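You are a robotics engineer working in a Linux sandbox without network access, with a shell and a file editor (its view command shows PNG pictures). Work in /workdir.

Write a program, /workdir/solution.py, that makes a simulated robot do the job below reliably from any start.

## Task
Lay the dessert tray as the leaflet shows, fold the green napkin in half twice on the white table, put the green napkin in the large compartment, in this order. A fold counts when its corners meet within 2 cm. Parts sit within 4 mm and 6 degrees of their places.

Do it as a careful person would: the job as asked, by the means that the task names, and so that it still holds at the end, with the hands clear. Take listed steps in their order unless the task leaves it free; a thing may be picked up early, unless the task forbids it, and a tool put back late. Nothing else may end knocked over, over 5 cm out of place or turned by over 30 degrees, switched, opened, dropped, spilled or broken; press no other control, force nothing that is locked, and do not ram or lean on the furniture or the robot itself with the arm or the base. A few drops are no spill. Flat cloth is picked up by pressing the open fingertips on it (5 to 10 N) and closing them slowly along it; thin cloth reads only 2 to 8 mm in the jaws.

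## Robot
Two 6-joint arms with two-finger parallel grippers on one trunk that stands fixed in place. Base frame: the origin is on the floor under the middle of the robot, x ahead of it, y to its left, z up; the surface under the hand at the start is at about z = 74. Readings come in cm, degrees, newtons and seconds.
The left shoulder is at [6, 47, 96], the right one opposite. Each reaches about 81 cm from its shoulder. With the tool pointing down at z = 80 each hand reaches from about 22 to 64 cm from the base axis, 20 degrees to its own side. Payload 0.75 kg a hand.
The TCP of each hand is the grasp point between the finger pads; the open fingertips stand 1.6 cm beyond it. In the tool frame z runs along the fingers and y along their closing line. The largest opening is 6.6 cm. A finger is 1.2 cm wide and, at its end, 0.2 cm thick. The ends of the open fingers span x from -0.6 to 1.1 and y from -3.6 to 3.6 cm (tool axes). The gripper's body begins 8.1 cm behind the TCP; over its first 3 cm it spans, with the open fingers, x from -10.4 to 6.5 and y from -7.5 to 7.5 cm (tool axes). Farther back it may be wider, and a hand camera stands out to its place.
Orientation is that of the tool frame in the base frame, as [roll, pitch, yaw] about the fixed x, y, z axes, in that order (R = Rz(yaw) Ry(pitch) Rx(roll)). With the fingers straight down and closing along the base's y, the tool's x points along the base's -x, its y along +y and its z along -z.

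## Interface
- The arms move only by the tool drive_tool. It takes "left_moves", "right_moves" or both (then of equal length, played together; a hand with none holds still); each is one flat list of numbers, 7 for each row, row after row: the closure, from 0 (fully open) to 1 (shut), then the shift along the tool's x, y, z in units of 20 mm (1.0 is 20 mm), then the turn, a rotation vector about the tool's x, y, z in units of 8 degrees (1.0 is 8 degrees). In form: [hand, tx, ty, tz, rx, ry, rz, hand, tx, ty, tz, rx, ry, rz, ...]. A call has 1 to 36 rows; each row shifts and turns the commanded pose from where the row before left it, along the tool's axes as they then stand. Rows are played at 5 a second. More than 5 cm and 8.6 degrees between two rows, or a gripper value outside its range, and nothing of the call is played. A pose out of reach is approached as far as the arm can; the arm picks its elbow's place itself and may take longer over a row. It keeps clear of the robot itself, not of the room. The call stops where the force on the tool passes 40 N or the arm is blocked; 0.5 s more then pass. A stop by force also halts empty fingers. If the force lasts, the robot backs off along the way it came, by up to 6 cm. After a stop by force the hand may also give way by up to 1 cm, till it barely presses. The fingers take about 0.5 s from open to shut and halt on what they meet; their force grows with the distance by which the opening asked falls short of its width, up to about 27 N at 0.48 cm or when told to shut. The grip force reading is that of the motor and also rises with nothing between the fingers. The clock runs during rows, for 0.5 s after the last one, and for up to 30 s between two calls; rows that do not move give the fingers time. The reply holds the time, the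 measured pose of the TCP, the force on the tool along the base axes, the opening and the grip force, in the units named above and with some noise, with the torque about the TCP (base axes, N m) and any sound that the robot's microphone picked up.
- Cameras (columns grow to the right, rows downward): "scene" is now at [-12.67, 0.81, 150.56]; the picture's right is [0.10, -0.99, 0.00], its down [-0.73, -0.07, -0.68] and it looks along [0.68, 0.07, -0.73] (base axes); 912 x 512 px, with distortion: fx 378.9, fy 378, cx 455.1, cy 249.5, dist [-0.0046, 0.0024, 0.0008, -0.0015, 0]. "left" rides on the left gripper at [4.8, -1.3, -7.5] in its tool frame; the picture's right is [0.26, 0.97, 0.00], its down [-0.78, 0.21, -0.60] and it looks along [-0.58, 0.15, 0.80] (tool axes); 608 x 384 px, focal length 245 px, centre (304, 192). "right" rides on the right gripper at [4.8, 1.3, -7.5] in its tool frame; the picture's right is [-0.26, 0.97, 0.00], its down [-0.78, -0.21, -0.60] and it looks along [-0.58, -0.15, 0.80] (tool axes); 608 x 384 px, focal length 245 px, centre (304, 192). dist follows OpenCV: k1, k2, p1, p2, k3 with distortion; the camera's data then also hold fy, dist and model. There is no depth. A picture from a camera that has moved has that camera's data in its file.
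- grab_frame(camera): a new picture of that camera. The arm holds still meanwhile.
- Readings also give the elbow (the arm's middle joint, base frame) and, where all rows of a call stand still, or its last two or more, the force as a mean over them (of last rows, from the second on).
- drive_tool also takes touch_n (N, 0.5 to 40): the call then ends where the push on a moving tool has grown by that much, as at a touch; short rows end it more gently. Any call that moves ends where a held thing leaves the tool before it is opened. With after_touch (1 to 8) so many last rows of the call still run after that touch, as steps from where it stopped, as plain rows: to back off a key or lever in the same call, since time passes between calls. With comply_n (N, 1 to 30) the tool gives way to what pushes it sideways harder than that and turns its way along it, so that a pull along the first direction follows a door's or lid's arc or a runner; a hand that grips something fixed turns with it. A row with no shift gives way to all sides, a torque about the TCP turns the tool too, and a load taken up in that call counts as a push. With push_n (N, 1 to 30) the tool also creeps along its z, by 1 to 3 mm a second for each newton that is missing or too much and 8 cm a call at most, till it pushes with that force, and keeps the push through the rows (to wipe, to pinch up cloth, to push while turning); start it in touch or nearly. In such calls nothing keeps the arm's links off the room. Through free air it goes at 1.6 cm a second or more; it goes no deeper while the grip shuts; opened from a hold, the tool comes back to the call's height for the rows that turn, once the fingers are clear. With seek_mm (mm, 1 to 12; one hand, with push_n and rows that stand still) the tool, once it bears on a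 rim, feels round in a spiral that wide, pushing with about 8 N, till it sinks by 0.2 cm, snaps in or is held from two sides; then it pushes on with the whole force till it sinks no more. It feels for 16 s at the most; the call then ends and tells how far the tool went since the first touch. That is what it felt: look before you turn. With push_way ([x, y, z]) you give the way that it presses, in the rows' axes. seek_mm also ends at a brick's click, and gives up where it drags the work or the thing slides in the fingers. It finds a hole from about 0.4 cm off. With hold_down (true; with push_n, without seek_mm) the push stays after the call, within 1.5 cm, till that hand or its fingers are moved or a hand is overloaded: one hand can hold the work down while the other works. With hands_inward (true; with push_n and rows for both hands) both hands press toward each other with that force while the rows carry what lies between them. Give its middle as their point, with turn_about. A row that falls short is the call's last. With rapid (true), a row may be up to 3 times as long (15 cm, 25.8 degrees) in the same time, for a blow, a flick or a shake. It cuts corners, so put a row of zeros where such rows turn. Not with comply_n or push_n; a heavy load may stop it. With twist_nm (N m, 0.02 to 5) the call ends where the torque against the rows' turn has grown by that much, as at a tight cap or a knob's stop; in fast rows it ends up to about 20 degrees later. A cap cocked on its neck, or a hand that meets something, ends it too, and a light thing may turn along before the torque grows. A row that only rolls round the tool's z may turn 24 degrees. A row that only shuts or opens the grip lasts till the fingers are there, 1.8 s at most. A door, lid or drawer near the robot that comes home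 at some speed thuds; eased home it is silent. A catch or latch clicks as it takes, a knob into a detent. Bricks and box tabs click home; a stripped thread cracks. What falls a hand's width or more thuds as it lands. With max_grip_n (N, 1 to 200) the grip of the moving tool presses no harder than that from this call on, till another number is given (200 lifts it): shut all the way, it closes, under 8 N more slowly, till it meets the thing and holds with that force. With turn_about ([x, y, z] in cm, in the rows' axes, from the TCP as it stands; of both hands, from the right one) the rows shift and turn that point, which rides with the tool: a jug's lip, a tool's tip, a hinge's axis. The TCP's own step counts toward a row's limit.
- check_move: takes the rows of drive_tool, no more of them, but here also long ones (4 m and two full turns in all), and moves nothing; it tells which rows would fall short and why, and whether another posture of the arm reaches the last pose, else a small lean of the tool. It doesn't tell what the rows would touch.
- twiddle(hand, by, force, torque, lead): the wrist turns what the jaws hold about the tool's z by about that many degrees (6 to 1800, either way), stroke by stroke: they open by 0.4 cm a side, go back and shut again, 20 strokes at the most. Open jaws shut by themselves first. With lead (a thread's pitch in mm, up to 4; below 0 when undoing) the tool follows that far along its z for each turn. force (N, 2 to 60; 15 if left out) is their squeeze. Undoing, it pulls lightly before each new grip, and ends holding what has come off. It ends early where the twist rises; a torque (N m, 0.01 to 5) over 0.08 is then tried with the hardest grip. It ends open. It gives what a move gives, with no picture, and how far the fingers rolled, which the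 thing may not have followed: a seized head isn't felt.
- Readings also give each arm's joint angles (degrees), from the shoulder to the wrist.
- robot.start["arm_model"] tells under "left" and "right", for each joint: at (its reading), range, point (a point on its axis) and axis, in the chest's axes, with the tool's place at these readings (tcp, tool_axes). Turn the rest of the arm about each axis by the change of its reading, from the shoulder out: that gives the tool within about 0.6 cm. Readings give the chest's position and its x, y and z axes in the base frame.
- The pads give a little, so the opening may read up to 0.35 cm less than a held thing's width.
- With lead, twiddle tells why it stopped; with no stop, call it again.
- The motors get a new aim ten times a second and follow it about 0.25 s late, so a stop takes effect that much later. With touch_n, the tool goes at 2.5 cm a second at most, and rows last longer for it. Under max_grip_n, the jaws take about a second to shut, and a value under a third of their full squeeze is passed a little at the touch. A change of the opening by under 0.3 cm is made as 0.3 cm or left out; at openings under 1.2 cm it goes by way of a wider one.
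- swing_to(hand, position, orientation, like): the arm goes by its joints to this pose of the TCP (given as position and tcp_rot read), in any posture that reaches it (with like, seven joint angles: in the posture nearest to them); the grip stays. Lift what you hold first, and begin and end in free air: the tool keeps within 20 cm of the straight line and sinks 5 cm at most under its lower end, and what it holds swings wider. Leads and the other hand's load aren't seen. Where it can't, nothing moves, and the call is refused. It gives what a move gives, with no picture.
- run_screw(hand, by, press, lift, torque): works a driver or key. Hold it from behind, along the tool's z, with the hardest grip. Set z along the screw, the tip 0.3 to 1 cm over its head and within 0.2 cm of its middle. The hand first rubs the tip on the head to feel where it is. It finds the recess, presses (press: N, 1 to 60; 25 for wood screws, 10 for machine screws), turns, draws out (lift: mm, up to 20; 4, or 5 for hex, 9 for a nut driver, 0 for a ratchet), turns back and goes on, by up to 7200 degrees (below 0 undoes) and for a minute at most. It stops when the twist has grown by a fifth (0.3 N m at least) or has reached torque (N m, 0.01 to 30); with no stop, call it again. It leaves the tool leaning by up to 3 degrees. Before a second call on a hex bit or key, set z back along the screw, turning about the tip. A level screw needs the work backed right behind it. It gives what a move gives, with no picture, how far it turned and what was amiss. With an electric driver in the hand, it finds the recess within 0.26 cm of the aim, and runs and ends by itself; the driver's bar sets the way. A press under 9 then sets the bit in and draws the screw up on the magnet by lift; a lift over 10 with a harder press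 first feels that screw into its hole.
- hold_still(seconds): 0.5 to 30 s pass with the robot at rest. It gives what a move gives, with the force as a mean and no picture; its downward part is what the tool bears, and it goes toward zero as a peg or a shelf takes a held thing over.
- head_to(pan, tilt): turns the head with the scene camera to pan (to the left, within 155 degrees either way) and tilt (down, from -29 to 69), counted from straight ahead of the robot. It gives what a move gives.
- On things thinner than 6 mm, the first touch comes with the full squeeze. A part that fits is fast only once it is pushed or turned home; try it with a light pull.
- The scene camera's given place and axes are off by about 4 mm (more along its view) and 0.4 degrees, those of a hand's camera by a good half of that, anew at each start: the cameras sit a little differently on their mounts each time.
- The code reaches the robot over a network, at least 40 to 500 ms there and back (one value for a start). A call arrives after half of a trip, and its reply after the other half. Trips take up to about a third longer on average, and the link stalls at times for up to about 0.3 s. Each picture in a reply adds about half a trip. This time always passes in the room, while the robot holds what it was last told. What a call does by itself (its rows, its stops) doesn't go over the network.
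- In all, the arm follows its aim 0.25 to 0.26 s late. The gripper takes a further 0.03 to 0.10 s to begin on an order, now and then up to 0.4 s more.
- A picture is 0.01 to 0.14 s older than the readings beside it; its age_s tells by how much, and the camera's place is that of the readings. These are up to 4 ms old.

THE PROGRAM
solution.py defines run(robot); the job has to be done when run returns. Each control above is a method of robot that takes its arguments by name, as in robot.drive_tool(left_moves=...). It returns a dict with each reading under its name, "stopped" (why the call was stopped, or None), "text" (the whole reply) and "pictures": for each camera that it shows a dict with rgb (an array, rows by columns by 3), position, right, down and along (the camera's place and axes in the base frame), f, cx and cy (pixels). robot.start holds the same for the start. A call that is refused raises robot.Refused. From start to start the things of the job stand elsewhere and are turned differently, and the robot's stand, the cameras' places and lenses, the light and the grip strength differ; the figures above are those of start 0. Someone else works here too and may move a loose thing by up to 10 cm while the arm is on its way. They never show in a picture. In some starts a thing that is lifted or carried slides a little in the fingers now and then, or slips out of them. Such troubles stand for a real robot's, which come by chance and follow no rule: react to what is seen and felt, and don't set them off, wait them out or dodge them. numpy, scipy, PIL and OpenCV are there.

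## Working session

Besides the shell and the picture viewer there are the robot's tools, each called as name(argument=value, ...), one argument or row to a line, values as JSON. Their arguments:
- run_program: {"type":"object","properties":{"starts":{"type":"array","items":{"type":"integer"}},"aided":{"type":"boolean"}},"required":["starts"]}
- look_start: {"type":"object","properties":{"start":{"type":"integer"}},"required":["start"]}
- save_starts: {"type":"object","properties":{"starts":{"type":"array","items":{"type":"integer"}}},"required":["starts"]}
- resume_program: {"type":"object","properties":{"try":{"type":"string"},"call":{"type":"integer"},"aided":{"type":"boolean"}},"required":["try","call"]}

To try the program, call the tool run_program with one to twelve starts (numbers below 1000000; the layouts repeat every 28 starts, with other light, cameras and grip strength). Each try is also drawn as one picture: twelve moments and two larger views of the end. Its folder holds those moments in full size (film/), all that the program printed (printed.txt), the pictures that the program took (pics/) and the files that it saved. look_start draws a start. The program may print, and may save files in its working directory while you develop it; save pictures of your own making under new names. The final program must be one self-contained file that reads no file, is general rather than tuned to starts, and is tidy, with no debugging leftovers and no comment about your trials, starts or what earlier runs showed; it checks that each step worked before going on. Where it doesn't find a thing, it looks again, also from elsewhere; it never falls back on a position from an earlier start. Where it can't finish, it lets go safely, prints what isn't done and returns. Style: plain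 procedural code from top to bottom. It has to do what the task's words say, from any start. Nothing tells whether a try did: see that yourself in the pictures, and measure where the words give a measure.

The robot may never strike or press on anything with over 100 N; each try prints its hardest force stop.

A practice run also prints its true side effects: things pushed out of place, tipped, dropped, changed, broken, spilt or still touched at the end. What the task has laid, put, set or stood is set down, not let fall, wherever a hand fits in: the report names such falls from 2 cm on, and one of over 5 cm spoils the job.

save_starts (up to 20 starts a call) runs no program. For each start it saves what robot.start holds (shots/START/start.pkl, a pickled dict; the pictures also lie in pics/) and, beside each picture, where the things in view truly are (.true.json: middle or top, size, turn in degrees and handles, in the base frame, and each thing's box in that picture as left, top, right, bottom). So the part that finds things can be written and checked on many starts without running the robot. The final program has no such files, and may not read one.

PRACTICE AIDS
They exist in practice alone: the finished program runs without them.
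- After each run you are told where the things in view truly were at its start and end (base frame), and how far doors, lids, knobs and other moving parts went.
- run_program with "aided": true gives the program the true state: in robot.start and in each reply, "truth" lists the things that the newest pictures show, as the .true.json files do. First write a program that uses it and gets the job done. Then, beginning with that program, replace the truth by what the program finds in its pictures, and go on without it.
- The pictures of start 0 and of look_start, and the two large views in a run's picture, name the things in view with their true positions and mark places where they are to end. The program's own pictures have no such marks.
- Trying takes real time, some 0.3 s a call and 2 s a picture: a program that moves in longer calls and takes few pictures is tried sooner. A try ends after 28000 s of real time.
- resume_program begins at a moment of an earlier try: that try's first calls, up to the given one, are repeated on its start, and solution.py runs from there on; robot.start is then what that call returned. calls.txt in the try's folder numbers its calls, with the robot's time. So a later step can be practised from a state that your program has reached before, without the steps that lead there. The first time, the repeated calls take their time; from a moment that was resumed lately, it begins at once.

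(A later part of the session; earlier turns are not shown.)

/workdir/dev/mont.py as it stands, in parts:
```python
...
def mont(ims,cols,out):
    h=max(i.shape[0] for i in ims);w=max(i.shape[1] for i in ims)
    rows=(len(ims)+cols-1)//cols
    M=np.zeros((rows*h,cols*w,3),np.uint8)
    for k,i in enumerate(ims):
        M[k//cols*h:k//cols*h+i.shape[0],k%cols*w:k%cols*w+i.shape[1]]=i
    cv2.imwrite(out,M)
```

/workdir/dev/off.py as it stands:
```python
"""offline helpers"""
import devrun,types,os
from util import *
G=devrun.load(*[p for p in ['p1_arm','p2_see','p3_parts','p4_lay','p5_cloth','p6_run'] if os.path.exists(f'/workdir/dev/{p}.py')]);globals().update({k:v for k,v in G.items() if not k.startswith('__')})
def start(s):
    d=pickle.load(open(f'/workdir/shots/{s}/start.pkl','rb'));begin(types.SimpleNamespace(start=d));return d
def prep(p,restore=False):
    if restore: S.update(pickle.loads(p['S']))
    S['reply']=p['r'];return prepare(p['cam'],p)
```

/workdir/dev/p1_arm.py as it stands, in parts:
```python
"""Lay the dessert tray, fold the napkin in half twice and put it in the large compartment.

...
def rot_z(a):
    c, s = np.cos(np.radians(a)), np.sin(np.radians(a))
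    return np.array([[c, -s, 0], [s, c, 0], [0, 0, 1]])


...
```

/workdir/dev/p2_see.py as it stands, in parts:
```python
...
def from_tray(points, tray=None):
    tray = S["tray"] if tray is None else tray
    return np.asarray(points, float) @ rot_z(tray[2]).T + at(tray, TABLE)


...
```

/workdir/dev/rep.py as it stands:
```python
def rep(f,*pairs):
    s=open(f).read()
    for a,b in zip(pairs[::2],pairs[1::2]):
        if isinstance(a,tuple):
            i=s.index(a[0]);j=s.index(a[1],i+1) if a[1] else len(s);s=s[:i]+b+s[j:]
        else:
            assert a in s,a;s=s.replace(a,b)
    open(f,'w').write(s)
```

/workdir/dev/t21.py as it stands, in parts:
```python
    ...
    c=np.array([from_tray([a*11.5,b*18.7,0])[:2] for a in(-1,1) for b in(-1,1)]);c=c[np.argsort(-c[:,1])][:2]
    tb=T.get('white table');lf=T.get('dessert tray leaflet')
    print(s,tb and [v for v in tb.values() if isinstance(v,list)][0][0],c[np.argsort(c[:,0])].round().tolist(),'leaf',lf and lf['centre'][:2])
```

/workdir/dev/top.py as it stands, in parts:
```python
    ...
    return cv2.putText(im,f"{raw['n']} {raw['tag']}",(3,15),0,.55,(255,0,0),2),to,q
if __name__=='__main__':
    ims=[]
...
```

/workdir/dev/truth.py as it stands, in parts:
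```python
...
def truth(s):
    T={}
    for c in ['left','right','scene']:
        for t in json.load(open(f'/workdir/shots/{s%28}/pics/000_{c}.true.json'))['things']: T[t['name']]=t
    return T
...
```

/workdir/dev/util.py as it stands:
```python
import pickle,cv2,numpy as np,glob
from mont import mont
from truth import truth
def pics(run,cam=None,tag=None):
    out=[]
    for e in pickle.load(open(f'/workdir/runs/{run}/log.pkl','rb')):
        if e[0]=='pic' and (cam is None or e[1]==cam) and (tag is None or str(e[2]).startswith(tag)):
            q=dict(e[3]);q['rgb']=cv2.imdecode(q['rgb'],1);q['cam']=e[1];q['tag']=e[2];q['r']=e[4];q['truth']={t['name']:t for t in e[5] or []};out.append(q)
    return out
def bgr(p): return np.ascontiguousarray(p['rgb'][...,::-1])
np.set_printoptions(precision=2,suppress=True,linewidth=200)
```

```bash
cd /workdir/dev; cat p4_lay.py; cat x2.py
```

```text
# ---------------------------------------------------------------- room for the hands

class Unfinished(Exception):
    """A step of the job that could not be done."""


def disc(radius):
    return cv2.getStructuringElement(cv2.MORPH_ELLIPSE, (2 * int(round(radius / CELL)) + 1,) * 2)


def on_map(layer, points):
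    cells = np.clip(np.round((points[..., :2] - MAP_ORIGIN) / CELL), 0, np.array(MAP_XY.shape[:2]) - 1).astype(int)
    return layer[cells[..., 0], cells[..., 1]]


def spine(name, pose):
    """The points round which a part's radius sweeps its footprint."""
    return pose[0] + np.outer(np.arange(-5, 6) if name == SPOON else [0], pose[1][:, 0])


def relief(without=None):
    """A map of how high things stand."""
    local = in_tray(np.dstack([MAP_XY, MAP_XY[..., 0]]))[..., :2]
    inside = (TRAY_HALF - abs(local)).min(-1)
    top = np.where((inside > 0.9) & (abs(local[..., 1] + 3.8) > 0.4), TRAY_FLOOR, 2.0) * (inside > 0)
    for name, pose in S["parts"].items():
        for point in spine(name, pose) if name != without else []:
            covered = norm(MAP_XY - point[:2]) < PARTS[name]["radius"]
            top[covered] = np.maximum(top[covered], point[2] + PARTS[name]["height"] - TABLE)
            if name == GLASS:
                top[norm(MAP_XY - point[:2]) < 2.55] -= 1.05
    if without != NAPKIN:
        top = np.maximum(top, np.minimum(1.5 * CELL * ndimage.distance_transform_edt(S["napkin"]), 6))
    local = (MAP_XY - S["leaflet"][:2]) @ rot_z(S["leaflet"][2])[:2, :2]
    top = np.maximum(top, np.clip(1.9 * (local[..., 0] + 1.5), 0, 27) * (abs(local[..., 1]) < 22))
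    return np.float32(TABLE + np.where(MAP_XY[..., 0] < 19, 10, top))


def hand_points(opening):
    """Points on the fingers, the camera and the gripper's body (tool frame); the fingertips come first."""
    points = []
    for back in (0, 1, 2, 3, 4.5, 6, 8):
        thick, broad = min(0.2 + 0.43 * back, 2.3), min(0.5 + 0.28 * back, 2.4)
        points += [(0.25 + x, s * (opening / 2 + y), TIP - back)
                   for x in (-broad, 0, broad) for y in (0, thick) for s in (-1, 1)]
    points += [(x, y, -7.2) for x in (3.5, 6.5) for y in (-3, 0, 3)]
    points += [(x, y, -8.1) for x in (-3, 0, 3) for y in np.linspace(-7.5, 7.5, 7)]
    points += [(x, y, z) for x in (-10.4, -7, 4) for y in (-3, 0, 3) for z in (-8.1, -12, -16)]
    return np.array(points)


def within_reach(hand, p, R):
    """The pose, drawn back as far as the arm's length and the leaflet demand."""
    for _ in range(40):
        body = p + hand_points(OPENING) @ R.T
        if inverse(hand, p, R)[2] < 42:
            p = p - 0.5 * unit(at(p - 20 * R[:, 2] - shoulder(hand), 0))
        elif (before_leaflet(body) + 0.5 * np.minimum(body[:, 2] - TABLE, 30)).min() < 2.5:
            p = p - [0.5, 0, 0]
        else:
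            break
    return p, R


def travel(goals, over=TABLE + 12, alone=True):
    """Take empty hands to their poses above all that stands on the table; the other hand makes way."""
    park(*[hand for hand in SIDE if alone and hand not in goals])
    routes = {}
    for hand, (p, R) in goals.items():
        p0, R0 = tcp(hand)
        height = over if norm(p - p0) > 2 or norm(turn_of(R0.T @ R)) > 10 else 0
        routes[hand] = [within_reach(hand, at(q, max(q[2], height)), Q) if height else (q, Q)
                        for q, Q in [(p0, R0)] + way(hand, p, R)] + [(p, R)]
    for _ in range(3):
        if not move(routes, step=3.5, rest=1):
            return
        routes = {hand: way(hand, *routes[hand][-2]) + routes[hand][-1:] for hand in routes}
    raise Unfinished("an arm is blocked")


# ---------------------------------------------------------------- looking round

def napkin_mask(pic):
    mask = ndimage.binary_closing((pic["green"] > 0.1) & (pic["fingers"] == 0), iterations=3)
    labels, count = ndimage.label(mask)
    if count == 0:
        return mask
    return ndimage.binary_fill_holes(labels == 1 + np.bincount(labels.ravel())[1:].argmax())


def overview(pan=0.0):
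    """A scene picture with both hands out of the way."""
    park(*SIDE)
    if S.get("pan") != pan:
        S["pan"], S["reply"] = pan, S["robot"].head_to(pan=pan, tilt=50)
    return look("scene")


def move_tray(tray):
    """Note the tray's new place, to which what stands on it has gone along."""
    for name, (p, R) in S["parts"].items():
        if on_tray(p):
            S["parts"][name] = from_tray(in_tray(p), tray), rot_z(tray[2] - S["tray"][2]) @ R
    S["tray"] = tray


def take_stock(names, pan=0.0):
    """Find the tray, the napkin and these parts anew with the scene camera; returns the parts that were seen."""
    pic = overview(pan)
    tray, leaflet = find_tray(pic), find_leaflet(pic)
    if tray is not None and norm(from_tray(TRAY_POINTS, tray) - from_tray(TRAY_POINTS)).max() > 1:
        move_tray(tray)
    if leaflet is not None:
        S["leaflet"] = leaflet
    S["napkin"] = from_above(pic, napkin_mask(pic), TABLE + 0.5) > 0.5
    found = find_parts(pic, names)
    S["parts"].update(found)
    S["spout seen"] = False
    return found


def viewpoint(hand, target, R, distance):
    """The TCP's place from which the hand's camera sees the target just above the fingertips."""
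    return target - R @ (S["mount"][hand][0] + distance * np.array([-0.4, 0.11 * SIDE[hand], 0.91]))


def survey():
    """Find the tray, calibrate the robot on views of it, and find the other things."""
    for pan in (0.0, -15.0, -30.0, 15.0):
        pics = [overview(pan)]
        S["tray"], S["leaflet"] = find_tray(pics[0]), find_leaflet(pics[0])
        if S["tray"] is not None and S["leaflet"] is not None:
            break
    else:
        raise Unfinished("the tray or the leaflet is nowhere to be seen")
    middle = from_tray([0, -6, 1])
    views, out = [], bearing("right", middle)
    for roll, lean, distance in ((140, 0, 26), (70, 15, 26), (0, 0, 30), (0, 25, 28), (-70, 0, 26), (-140, 20, 26)):
        turns = [tool_axes(out + roll, lean + more, out) for more in (0, 15, 30)]
        views.append(("right", [(viewpoint("right", middle, R, distance), R) for R in turns]))
    for place, lean, roll in (((45, 30, 100), 30, 0), ((36, 3, 92), 0, 0), ((42, -3, 92), 35, 0),
                              ((40, -2, 96), 35, 50), ((32, -8, 96), 35, -50), ((32, -8, 96), 40, -110)):
        toward = heading(middle - place)
        views.append(("left", [(np.array(place, float), tool_axes(toward + roll, lean, toward))]))
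    for hand, poses in views:
        for p, R in [pose for pose in poses if ease(hand, *pose) > 2][:1]:
            travel({hand: within_reach(hand, p, R)})
            pics.append(look(hand))
    calibrate(pics)
    S["napkin"] = from_above(pics[0], napkin_mask(pics[0]), TABLE + 0.5) > 0.5


# ---------------------------------------------------------------- choosing grasps

TURNS = np.arange(0, 360, 15)                   # of the hand about the upright, counted from the part's heading
LEANS = (-40, -30, -20, -10, 0, 10, 20, 30, 40, 45, 50, 55, 60)
ROLLS = (0, -8, 8, -16, 16, -24, 24)            # of the spoon about its handle, to reach farther
MARGINS = ((0.0, 1000), (0.5, 6), (1.0, 2), (2.0, 0.7))     # what it costs to pass a thing closer than that


def rolled(pose, roll):
    """The pose tipped onto the edge of the spoon's handle."""
    edge = np.array([0, -0.5 * np.sign(roll), 0])
    return pose[0] + pose[1] @ (edge - rot_x(roll) @ edge), pose[1] @ rot_x(roll)


def grasp_pose(name, pose, lean, turn):
    R = pose[1] @ tool_axes(turn, lean)
    return pose[0] + pose[1] @ PARTS[name]["hold"] - R @ [0.3, 0, TIP - PARTS[name]["bite"]], R


def jaw_gap(name, in_place):
    """How far the jaws open round the part; among its neighbours on the tray there is less room."""
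    return min(PARTS[name]["wide"] + (0.8 if in_place else 1.8), OPENING)


def grasp_costs(name, pose, reliefs, in_place=False):
    """How awkward each grasp of the part is, by hand, lean, turn and roll; 1000 and more cannot be done."""
    points = hand_points(jaw_gap(name, in_place))
    back = TIP - points[:, 2]
    costs = np.full((2, len(LEANS), len(TURNS), len(ROLLS) if name == SPOON else 1), 1000.0)
    for i, j, r in np.ndindex(costs.shape[1:]):
        lean, turn = LEANS[i], TURNS[j]
        if name == SPOON and turn % 180:
            continue
        p, R = grasp_pose(name, rolled(pose, ROLLS[r]), lean, turn)
        body = p + points @ R.T
        cost = (lean / 25) ** 2 + 0.5 * (lean < 0) + (ROLLS[r] / 6) ** 2
        cost += in_place * (lean / (17 if lean > 0 and name not in (MACARON, SPOON) else 23)) ** 4
        cost += sum(price for (margin, price), top in zip(MARGINS, reliefs)
                    if (body[:, 2] + 0.3 - (margin + 0.6) * np.minimum(back / 8, 1) < on_map(top, body)).any())
        if name == JUG and abs(lean) < 40:
            cost += np.interp(abs(wrap(turn)), (0, 30, 45, 60, 120, 135, 180), (0, 0.2, 1, 1000, 1000, 4, 3))
        for k, hand in enumerate(SIDE):
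            spare = ease(hand, p, R) if norm(p - shoulder(hand)) < 82 else -1
            if spare > 0:
                costs[k, i, j, r] = cost + 4 * np.exp(-spare / 10)
    return costs


def free_spots(name):
    """Places on the table with room for the part, and a map of how much room there is."""
    room = CELL * ndimage.distance_transform_edt((relief(without=name) == TABLE) & (MAP_XY[..., 0] > S["edge"] + 1))
    spots = [at(spot, TABLE) for spot in MAP_XY[48:150:16, 200:380:16].reshape(-1, 2)
             if on_map(room, spot) > (7 if name == SPOON else PARTS[name]["radius"] + 2)]
    return sorted(spots, key=lambda spot: norm(spot[:2] - [32, -4])), room


def plan_move(name, target):
    """The hand, the grasp and where to set the part down: at the target, or where it can be taken better."""
    top, pose = relief(without=name), S["parts"][name]
    reliefs = [cv2.dilate(top, disc(margin)) for margin, _ in MARGINS]
    in_place = norm(pose[0] - target[0]) < 1.5

    def pair(take, put, goal):
        """The cheapest way from one of the grasps take to one of the grasps put, with the same hand and lean."""
        costs = take.min(3)[..., None] + put.min(3)[..., None, :]
        if name in (JUG, SPOON):
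            costs = costs + 1000 * (1 - np.eye(len(TURNS)))
        k, i, j, end = np.unravel_index(costs.argmin(), costs.shape)
        goal = rolled((goal[0], goal[1] @ rot_z(TURNS[end] - TURNS[j])), ROLLS[put[k, i, end].argmin()])
        return costs.min(), list(SIDE)[k], (LEANS[i], TURNS[j], ROLLS[take[k, i, j].argmin()]), goal

    take, put = grasp_costs(name, pose, reliefs, in_place), grasp_costs(name, target, reliefs, True)
    best = pair(take, put, target)
    spots, room = free_spots(name)
    for spot in [spot for spot in spots if norm(spot - pose[0]) > 2][:12] if best[0] > 5 else []:
        there = grasp_costs(name, standing(spot - at(PARTS[name]["hold"], 0)), reliefs)
        for shift, yaw in enumerate(TURNS if name in (JUG, SPOON) else [0]):
            stop, costs = standing(spot - at(rot_z(yaw) @ PARTS[name]["hold"], 0), yaw), np.roll(there, -shift, 2)
            (first, *plan), second = pair(take, costs, stop), pair(costs, put, target)[0]
            if first + second + 5 < best[0] and on_map(room, spine(name, stop)).min() > 2.5:
                best = (first + second + 5, *plan)
    note("cost", best[0])
    if best[0] >= 1000:
        raise Unfinished(f"no hand can bring the {name} to its place")
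    return best[1:]


# ---------------------------------------------------------------- laying the tray

# Where the part is aimed (tool frame), try after try, till it sinks into its ring.
NUDGES = [(0, 0), (0.12, 0), (-0.12, 0), (0, 0.12), (0, -0.12)]


def look_by_tray(hand):
    """A hand's picture whose viewpoint is taken from the tray in it; None if the tray is not where it was."""
    pic = look(hand)
    hidden = pic["fingers"].copy()
    for name, pose in S["parts"].items():
        wall = turned((PARTS[name]["radius"] + 0.1, 0), (PARTS[name]["radius"] + 0.1, PARTS[name]["height"]))
        pixels = project(pic, (spine(name, pose)[:, None] + wall @ pose[1].T).reshape(-1, 3))
        pixels = pixels[pixels[:, 0] > -1e4]
        if len(pixels):
            cv2.fillConvexPoly(hidden, cv2.convexHull(np.int32(pixels)), 1.0)
    tray, (place, axes), matches = fit_tray({**pic, "fingers": hidden}, S["tray"], (10, 6, 4, 3), (0.1, 0.25))
    expected = np.sum(sample(hidden, project(pic, from_tray(TRAY_POINTS[TRAY_KINDS > 0])), 1) == 0)
    place = (place - at(tray, TABLE)) @ rot_z(tray[2])
    note("matches", len(matches[0]), int(expected), from_tray(place) - pic["eye"][0])
    if len(matches[0]) < max(10, 0.4 * expected):
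        return None
    if norm(from_tray(place) - pic["eye"][0]) > 0.35:
        move_tray(tray)
    pic["eye"] = from_tray(place), rot_z(S["tray"][2] - tray[2]) @ axes
    return pic


def tool_in(pic):
    """The tool's pose according to the picture's viewpoint."""
    offset, turn = mount(pic["camera"], S["error"][pic["camera"]])
    R = pic["eye"][1] @ turn.T
    return pic["eye"][0] - R @ offset, R


def turn_by_spout(pic, pose):
    """The jug's pose with the heading that the picture shows, if it shows it."""
    turned_pose = find_spout(pic, pose)
    if turned_pose is None:
        return pose
    S["spout seen"] = True
    return fit_part([pic], JUG, turned_pose, [0.2, 0.2, 0, 0, 0, 10], (0.3, 0.15))[0]


def locate(pic, name):
    """Measure a standing part in a hand's picture, searching for it if it has gone; tells whether it is seen."""
    p, R = S["parts"][name]
    pose, fit = max((fit_part([pic], name, (at(p, level(name, p)), R), on_table(name), (1.0, 0.5, 0.3, 0.15)[first:])
                     for first in (0, 1, 2)), key=lambda result: result[1])
    if fit < 0.5:
        for found in find_parts(pic, [name]).values():
            found, better = fit_part([pic], name, found, on_table(name))
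            if better > max(fit + 0.1, 0.5):
                pose, fit, S["spout seen"] = found, better, False
    note("locate", name, pose[0] - S["parts"][name][0], fit)
    if fit >= 0.35:
        S["parts"][name] = turn_by_spout(pic, pose) if name == JUG else pose
    return fit >= 0.35


def grip(hand, squeeze):
    set_jaws([hand], 0, max_grip_n=squeeze)
    drive({hand: [[1, 0, 0, 0, 0, 0, 0]] * 2})


def withdraw(hand, distance=8.0):
    p, R = tcp(hand)
    move({hand: [(p + 1.2 * UP - 0.6 * R[:, 2], R), within_reach(hand, p + UP - distance * R[:, 2], R)]},
         step=1.5, rest=1)


def pick(name, hand, lean, turn, roll):
    """Take the part with this grasp; tells whether it is held."""
    part, planned = PARTS[name], S["parts"][name]
    p, R = grasp_pose(name, rolled(planned, roll), lean, turn)
    travel({hand: within_reach(hand, p - 9 * R[:, 2], R)})
    set_jaws([hand], jaw_gap(name, on_tray(p)))
    for back in (part["height"] - part["hold"][2] + part["bite"] + 1.2, 0.8, None):
        if not locate(look(hand), name):
            S["lost"] = True
        now = S["parts"][name]
        if S.get("lost") or norm(now[0] - planned[0]) > 1.2 or norm(turn_of(now[1].T @ planned[1])) > 12:
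            withdraw(hand, 9 - (p - tcp(hand)[0]) @ R[:, 2])
            return False
        p, R = grasp_pose(name, rolled(now, roll), lean, turn)
        if back:
            move({hand: [(p - back * R[:, 2], R)]}, step=1.0, rest=1)
        settle(hand, p - (back if back and back > 1 else 0) * R[:, 2], within=0.12)
    note("grasp off", (tcp(hand)[0] - p) @ R)
    grip(hand, part["squeeze"])
    note("width", width(hand))
    if abs(width(hand) - part["wide"] + 0.15) > 0.55:
        set_jaws([hand], jaw_gap(name, on_tray(p)))
        withdraw(hand)
        return False
    (p, R), now = tcp(hand), rolled(now, roll)
    held = R.T @ (now[0] - p), tool_axes(turn, lean).T if name == SPOON else R.T @ now[1]
    S["held"] = held[0] - [0, (held[0] + held[1] @ part["hold"])[1], 0], held[1]
    return True


def holds(hand, name):
    return width(hand) > 0.55 * PARTS[name]["wide"]


def watch_held(hand, name, by_tray):
    """Measure how the part sits in the fingers; returns the tool's pose as the picture gives it, or None."""
    p, R = tcp(hand)
    S["parts"][name] = p + R @ S["held"][0], R @ S["held"][1]
    pic = look_by_tray(hand) if by_tray else look(hand)
    if pic is None:
        return None
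    p, R = tool_in(pic)
    if name == LID:                             # it has the jug's colour
        pic["fingers"] = np.maximum(pic["fingers"], cv2.dilate(silhouette(pic, JUG, S["parts"][JUG]), np.ones((5, 5))))
    pose, fit = fit_part([pic], name, (p + R @ S["held"][0], R @ S["held"][1]),
                         [0.3, 0.2, 0.1, 0, 1.0, 0], (0.8, 0.4, 0.2, 0.12), R)
    if name == JUG:
        pose = turn_by_spout(pic, pose)
    note("held", R.T @ (pose[0] - p) - S["held"][0], turn_of(R.T @ pose[1] @ S["held"][1].T), fit)
    if fit > 0.3:
        S["held"] = R.T @ (pose[0] - p), R.T @ pose[1]
    return p, R


def carrying_pose(goal, above):
    """The tool's pose that holds the part so far above the goal."""
    R = goal[1] @ S["held"][1].T
    return goal[0] + above * UP - R @ S["held"][0], R


def carry(hand, name, goal):
    """Bring the held part over its goal, no higher than what stands in the way demands."""
    top, (p0, R0) = cv2.dilate(relief(without=name), disc(1.5)), tcp(hand)
    foot = spine(name, S["held"])[:, None] + turned((0, 0), (PARTS[name]["radius"], 0))[::3] @ S["held"][1].T
    points = np.vstack([hand_points(width(hand)), foot.reshape(-1, 3)])
    p1, R1 = carrying_pose(goal, 2.2)
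    routes = []
    for detour in (0, -5, 5, -10, 10):
        aside = detour * unit(np.cross(p1 - p0, UP))
        route = [(p + aside * np.sin(np.pi * k / 24), R) for k, (p, R) in enumerate([(p0, R0)] + way(hand, p1, R1, 24))]
        heights = np.array([(on_map(top, p + points @ R.T) - points @ R[2]).max() + 1.6 for p, R in route])
        heights[[0, -1]] = np.maximum(heights[[0, -1]], [p0[2] + 1.6, p1[2]])
        heights = np.minimum(ndimage.maximum_filter1d(heights, 7), TABLE + 18)
        route = [(at(p, z), R) for (p, R), z in zip(route, heights)]
        if detour == 0 or min(ease(hand, *pose) for pose in route) > 0:
            routes.append((heights.mean() + 0.1 * abs(detour), [within_reach(hand, *pose) for pose in route[::2]]))
    route = min(routes, key=lambda route: route[0])[1]
    for leg in (route[:1], route[1:7], route[7:], [(p1, R1)]):
        if holds(hand, name):
            move({hand: leg}, step=2.0 if len(leg) > 1 else 1.0, rest=1)


def lower(hand, name, goal, nudge):
    """Let the held part down on the goal, steered by the hand's camera; tells whether it got all the way down."""
    for above in (1.5, 0.8, -0.05):
        seen = holds(hand, name) and watch_held(hand, name, on_tray(goal[0]))
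        if not seen and (above > 1 or not holds(hand, name)):
            S["lost"] = True
            return False
        p0, R0 = tcp(hand)
        p, R = seen or (p0, R0)
        aim = p0 + R0 @ R.T @ (goal[0] - p) + R0 @ at(nudge, 0), R0 @ R.T @ goal[1]
        note("put", p + R @ S["held"][0] - goal[0], turn_of(R @ S["held"][1] @ goal[1].T))
        if above > 1:
            follow({hand: [carrying_pose(aim, above)]}, rest=1, spread=4)
        elif above > 0:
            settle(hand, aim[0] + above * UP, -UP, S["held"][0], within=0.07, press=1.4)
        else:
            short = settle(hand, aim[0] + above * UP, -UP, S["held"][0], within=0.12)
    note("down", short)
    return short < 0.3


def put(name, hand, goal):
    """Set the held part down at the goal or, if it will not sink in there, on the table; tells which."""
    carry(hand, name, goal)
    for nudge in NUDGES:
        there = lower(hand, name, goal, nudge) or not on_tray(goal[0])
        if there or S.get("lost"):
            break
        move({hand: [(tcp(hand)[0] + 2.2 * UP, tcp(hand)[1])]}, step=1.0, rest=1)
    if not there and holds(hand, name):
        spots = [standing(spot, heading(goal[1][:, 0]) + bearing(hand, spot) - bearing(hand, goal[0]))
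                 for spot in free_spots(name)[0][:12]]
        goal = max(spots, key=lambda spot: ease(hand, *carrying_pose(spot, 0)))
        note("ASIDE")
        carry(hand, name, goal)
        lower(hand, name, goal, NUDGES[0])
    if not holds(hand, name):
        note("DROPPED")
        S["lost"] = True
    S["parts"][name], S["held"] = standing(goal[0], heading(goal[1][:, 0])), None
    set_jaws([hand], jaw_gap(name, on_tray(goal[0])))
    withdraw(hand)
    return there and not S.get("lost")


def place_of(name):
    """The pose that the leaflet gives the part, on the tray or on the part under it."""
    part = PARTS[name]
    foot = from_tray(part["place"]) if part["on"] == TRAY else S["parts"][part["on"]][0]
    if name == CHERRY:                          # the glass has some play in its ring
        foot = (foot + from_tray(PARTS[GLASS]["place"])) / 2
    return standing(at(foot, level(name, foot)), S["tray"][2])


def side_view(hands, name, away_from):
    """A hand and its pose from which its camera sees the part aslant, unhidden and from another side."""
    target, top = S["parts"][name][0] + PARTS[name]["height"] * UP, cv2.dilate(relief(without=name), disc(1.5))
    views = []
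    for hand, yaw, lean in itertools.product(hands, TURNS, (0, 15, 30)):
        R, ray = tool_axes(yaw, lean), tool_axes(yaw, 42)[:, 2]
        p = target - 21 * ray - R @ (S["mount"][hand][0] * [1, 0, 1])
        p[2] = max(p[2], TABLE + 11)
        sight, body = np.linspace(target - 7 * ray, target - 20 * ray, 14), p + hand_points(OPENING) @ R.T
        if ease(hand, p, R) > 0 and (body[:, 2] > on_map(top, body)).all():
            hidden = (sight[:, 2] - 2 < on_map(top, sight)).any()
            cost = 100 * hidden + abs(abs(wrap(yaw - away_from)) - 90) + 200 / (ease(hand, p, R) + 5)
            views.append((cost, hand, (p, R)))
    return min(views, key=lambda view: view[0])[1:] if views else (hands[0], tcp(hands[0]))


def sits_right(name, hand):
    """Look from two sides whether the part that the hand has just left sits level in its place."""
    set_jaws([hand], OPENING)
    first = look_by_tray(hand)
    if first is None or not locate(first, name):
        S["lost"] = True
        return False
    travel({hand: side_view([hand], name, heading(-tcp(hand)[1][:, 0]))[1]})
    pics = [pic for pic in (first, look_by_tray(hand)) if pic]
    (p, R), fit = fit_part(pics, name, S["parts"][name], [0.5, 0.5, 0.4, 0 if name == SPOON else 8, 8, 5 * (name in (JUG, SPOON))],
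                           (0.6, 0.3, 0.2, 0.15), S["parts"][name][1])
    foot, axes = place_of(name)
    top = np.multiply(PARTS[name]["hold"], UP)
    off, tilt = p + R @ top - top - foot, np.degrees(np.arccos(min(R[2, 2], 1)))
    yaw = heading(R[:, 0])
    S["parts"][name] = standing(foot + at(off, 0), yaw)
    note("sits", name, off, "tilt", tilt, "yaw", wrap(yaw - S["tray"][2]), "fit", fit, len(pics))
    return (norm(off[:2]) < (0.22 if name == CHERRY else 0.28)
            and (name in (CHERRY, SPOON) or off[2] < 0.35 and tilt < 6.5)
            and (name not in (JUG, SPOON) or abs(wrap(yaw - S["tray"][2])) < 3.5))


def lay(name, waiting):
    """Bring one part to its place, by way of a free spot on the table if one grasp cannot do it."""
    allowance, S["spout seen"] = np.zeros(3), False
    for attempt in range(12):
        if S.pop("lost", False) or name not in S["parts"]:
            take_stock(waiting)
        if name not in S["parts"]:
            continue
        if name == JUG and not S["spout seen"]:
            hand, pose = side_view(list(SIDE), JUG, 90 + 50 * attempt)
            set_jaws([hand], OPENING)
            travel({hand: pose})
            S["lost"] = not locate(look(hand), JUG)
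            continue
        foot, axes = place_of(name)
        hand, grasp, goal = plan_move(name, (foot + allowance, axes))
        note("PLAN", name, hand, np.array(grasp), goal[0])
        if pick(name, hand, *grasp) and put(name, hand, goal) and on_tray(goal[0]):
            if sits_right(name, hand):
                return
            if name in (CHERRY, MACARON, SPOON):    # nothing centres these, so aim off against the error seen
                allowance = np.clip(allowance + 0.6 * (place_of(name)[0] - S["parts"][name][0]), -0.3, 0.3)
    raise Unfinished(f"the {name} is not in its place")


def tray_handle():
    """The middle of the rim that faces the right shoulder, and the way out over it (tray frame)."""
    out = max(np.array([(1, 0, 0), (-1, 0, 0), (0, 1, 0), (0, -1, 0)]), key=lambda out: out @ in_tray(shoulder("right")))
    return out * at(TRAY_HALF - 0.4, 0) + 0.9 * UP, out


def tray_shortfall():
    """How far the tray has to come, and can come, for an upright hand to reach all its places."""
    out, others = tray_handle()[1], np.vstack([spine(name, pose) for name, pose in S["parts"].items()] + [UP])
    places = np.array([np.add(part["place"], part["hold"]) for part in PARTS.values() if part["on"] == TRAY])
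    for pull in range(13):
        farthest = norm((from_tray(places + pull * out) - shoulder("right"))[:, :2]).max()
        ahead = abs(in_tray(others) - (pull + 3) * out)[:, :2] < TRAY_HALF + 1.5
        if farthest < (57 if pull else 61) or ahead.all(1).any():
            break
    return pull


def slide_tray(distance):
    """Take the tray by its near rim and slide it along the table, toward the robot or back."""
    handle, out = tray_handle()
    for _ in range(4):
        p, yaw = from_tray(handle) + TIP * UP, S["tray"][2] + heading(out)
        R = max(tool_axes(yaw + 90), tool_axes(yaw - 90), key=lambda R: ease("right", p, R))
        travel({"right": (p + 6 * UP, R)})
        set_jaws(["right"], 3.5)
        if look_by_tray("right") is None or norm(from_tray(handle) + TIP * UP - p) > 0.8:
            take_stock([])
            continue
        move({"right": [(p + 0.8 * UP, R)]}, step=1.0, rest=1)
        settle("right", p, within=0.2)
        grip("right", 25)
        if width("right") > 0.2:
            move({"right": [(tcp("right")[0] + distance * rot_z(yaw)[:, 0] + 0.2 * UP, R)]}, step=0.5, rest=1)
        set_jaws(["right"], 3.5)
        withdraw("right")
        return take_stock([])
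def main(robot):
    begin(robot);survey()
    note(S['tray'],S['edge'],S['leaflet'],S['error'])
    names=list(PARTS)
    pull=tray_shortfall();note('pull',pull)
    if pull: slide_tray(pull)
    for k,n in enumerate(names):
        try: lay(n,names[k:])
        except Unfinished as e: print('UNFINISHED',e);break
    if pull and L.truth[TRAY]['yaw']<78: slide_tray(-pull)
    take_stock([])
    T=L.truth;t=T[TRAY]
    for n in names:
        m=PARTS[n]['on'] if PARTS[n]['on']!=TRAY else n;e=(np.array(T[n]['centre'])-t['centre'])[:2]@rot_z(t['yaw'])[:2,:2]-PARTS[m]['place'][:2]
        print('RESULT',n[-3:],'%.0f,%.0f'%tuple(e*10),*(['y%d'%wrap(T[n]['yaw']-t['yaw'])] if n in(JUG,SPOON) else []),*(['TILT',T[n]['tilt']] if T[n]['tilt'] else []))
```

```bash
cd /workdir/dev; cat > lay28.py <<'E'
from off import *
def panel(s,k=3.0):
    T=truth(s);im=np.full((int(95*k),int(90*k*1.0)+int(30*k),3),90,np.uint8)
    to=lambda p:(int((30-p[1])*k),int((100-p[0])*k))
    def box(c,size,yaw,col,th=-1):
        P=np.array([to(np.array(c[:2])+rot_z(yaw)[:2,:2]@(np.array(size[:2])/2*q)) for q in((1,1),(1,-1),(-1,-1),(-1,1))]);cv2.fillPoly(im,[P],col)
    t=T['white table'];box(t['top'],t['size'],t['yaw'],(230,230,230))
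    t=T[TRAY];box(t['centre'],t['size'],t['yaw'],(40,80,130));tray=np.r_[t['centre'][:2],t['yaw']]
    c=from_tray(COMPARTMENT,tray);box(c,(21,21),t['yaw'],(60,170,60))
    for n in (GLASS,JUG,MACARON): cv2.circle(im,to(from_tray(PARTS[n]['place'],tray)),int(PARTS[n]['radius']*k),(255,150,0),-1)
    t=T['dessert tray leaflet'];box(t['centre'],t['size'],t['yaw'],(180,180,255))
    for n,t in T.items():
        if n not in list(PARTS)+[TRAY,NAPKIN,'white table','large compartment','dessert tray leaflet']: print(s,n,t)
    for r in(58,72): cv2.circle(im,to((6,-47)),int(r*k),(0,0,255),1);cv2.circle(im,to((6,47)),int(r*k),(255,0,0),1)
    cv2.putText(im,f"{s} yaw {tray[2]:.0f}",(3,im.shape[0]-5),0,.6,(0,255,255),2);return im,to,tray,T
if __name__=='__main__':
    mont([panel(s,2.5)[0] for s in range(28)],6,'a.png')
    for s in range(28):
        T=truth(s);t=T['white table'];print(s,T[TRAY]['centre'][:2],T[TRAY]['yaw'],'table y',t['top'][1]-61,t['top'][1]+61,'x',round(t['top'][0]-31.3,1),T['dessert tray leaflet']['centre'][:2])
E
python lay28.py
```

```text
Traceback (most recent call last):
  File "/workdir/dev/lay28.py", line 17, in <module>
    mont([panel(s,2.5)[0] for s in range(28)],6,'a.png')
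          ~~~~~^^^^^^^
  File "/workdir/dev/lay28.py", line 11, in panel
    t=T['dessert tray leaflet'];box(t['centre'],t['size'],t['yaw'],(180,180,255))
      ~^^^^^^^^^^^^^^^^^^^^^^^^
KeyError: 'dessert tray leaflet'
```

View /workdir/dev/a.png

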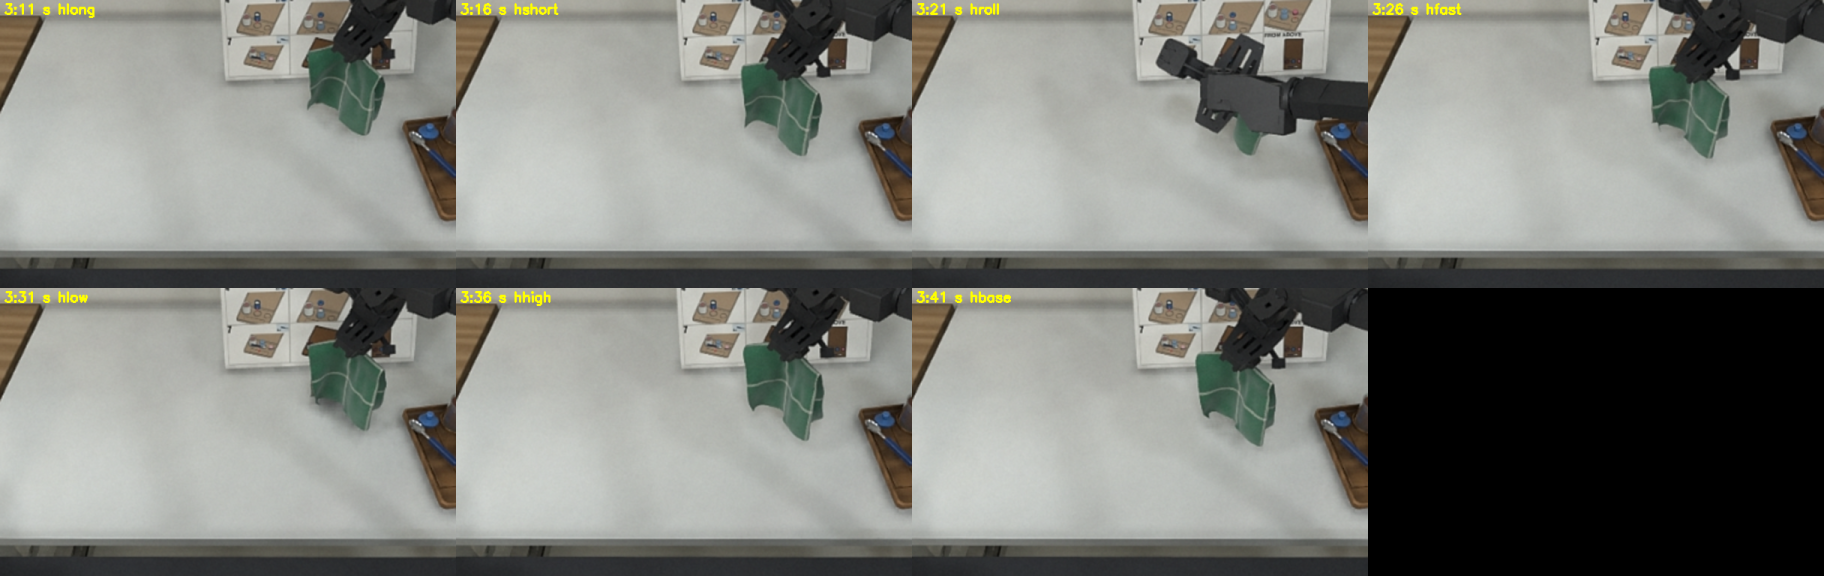

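```bash
cd /workdir/dev; python - <<'E'
from rep import rep
rep('lay28.py',"t=T['dessert tray leaflet'];box(t['centre'],t['size'],t['yaw'],(180,180,255))","t=T.get('dessert tray leaflet');t and box(t['centre'],t['size'],t['yaw'],(180,180,255))",",T['dessert tray leaflet']['centre'][:2])",")")
E
python lay28.py
```

```text
Traceback (most recent call last):
  File "/workdir/dev/lay28.py", line 17, in <module>
    mont([panel(s,2.5)[0] for s in range(28)],6,'a.png')
          ~~~~~^^^^^^^
  File "/workdir/dev/lay28.py", line 7, in panel
    t=T['white table'];box(t['top'],t['size'],t['yaw'],(230,230,230))
      ~^^^^^^^^^^^^^^^
KeyError: 'white table'
```

View /workdir/dev/a.png

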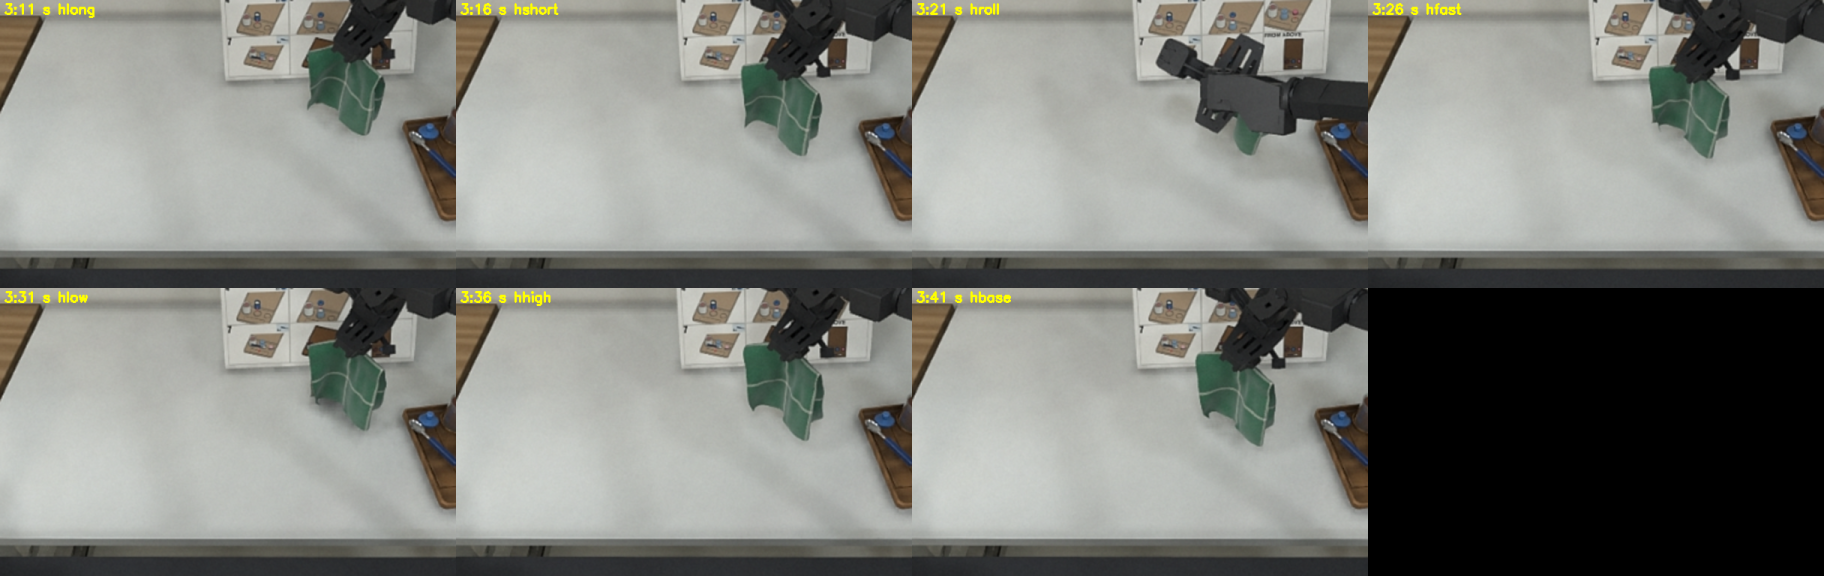

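```bash
cd /workdir/dev; python - <<'E'
from rep import rep
rep('lay28.py',"t=T['white table'];box(t['top'],t['size'],t['yaw'],(230,230,230))","t=T.get('white table');t and box(t['top'],t['size'],t['yaw'],(230,230,230))","t=T['white table'];print","t=T.get('white table',{'top':[0,0]});print")
E
python lay28.py
```

```text
0 [49.9, -26.4] -95.0 table y -51.0 71.0 x 21.2
1 [54.5, -40.3] 4.0 table y -61.0 61.0 x 31.2
2 [37.9, -40.8] 178.0 table y -61.0 61.0 x 21.2
3 [44.5, -46.2] -172.0 table y -66.0 56.0 x 26.2
4 [52.4, -30.1] 178.0 table y -51.0 71.0 x 31.2
5 [57.8, -28.3] 75.0 table y -51.0 71.0 x 21.2
6 [50.7, -35.6] -100.0 table y -56.0 66.0 x 26.2
7 [51.2, -25.5] -88.0 table y -51.0 71.0 x 31.2
8 [54.0, -35.0] -80.0 table y -56.0 66.0 x 26.2
9 [51.4, -35.3] -18.0 table y -56.0 66.0 x 26.2
10 [57.2, -34.3] -89.0 table y -51.0 71.0 x 26.2
11 [48.8, -26.7] -87.0 table y -51.0 71.0 x 21.2
12 [48.6, -44.9] 87.0 table y -61.0 61.0 x 21.2
13 [61.4, -30.6] -91.0 table y -56.0 66.0 x 26.2
14 [51.4, -42.1] -86.0 table y -66.0 56.0 x 26.2
15 [39.2, -25.6] -177.0 table y -61 61 x -31.3
16 [45.5, -36.1] -91.0 table y -61.0 61.0 x 21.2
17 [55.3, -23.9] -102.0 table y -46.0 76.0 x 26.2
18 [48.3, -28.4] -180.0 table y -51.0 71.0 x 21.2
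19 [41.5, -35.6] -178.0 table y -61 61 x -31.3
20 [49.3, -33.7] -91.0 table y -51.0 71.0 x 21.2
21 [48.5, -42.2] -101.0 table y -66.0 56.0 x 26.2
22 [52.1, -37.4] -98.0 table y -61.0 61.0 x 31.2
23 [58.2, -38.3] 80.0 table y -61.0 61.0 x 21.2
24 [54.7, -26.5] -94.0 table y -51.0 71.0 x 21.2
25 [53.8, -35.0] 175.0 table y -56.0 66.0 x 31.2
26 [48.6, -42.6] -80.0 table y -66.0 56.0 x 26.2
27 [48.1, -41.1] -94.0 table y -56.0 66.0 x 26.2
```

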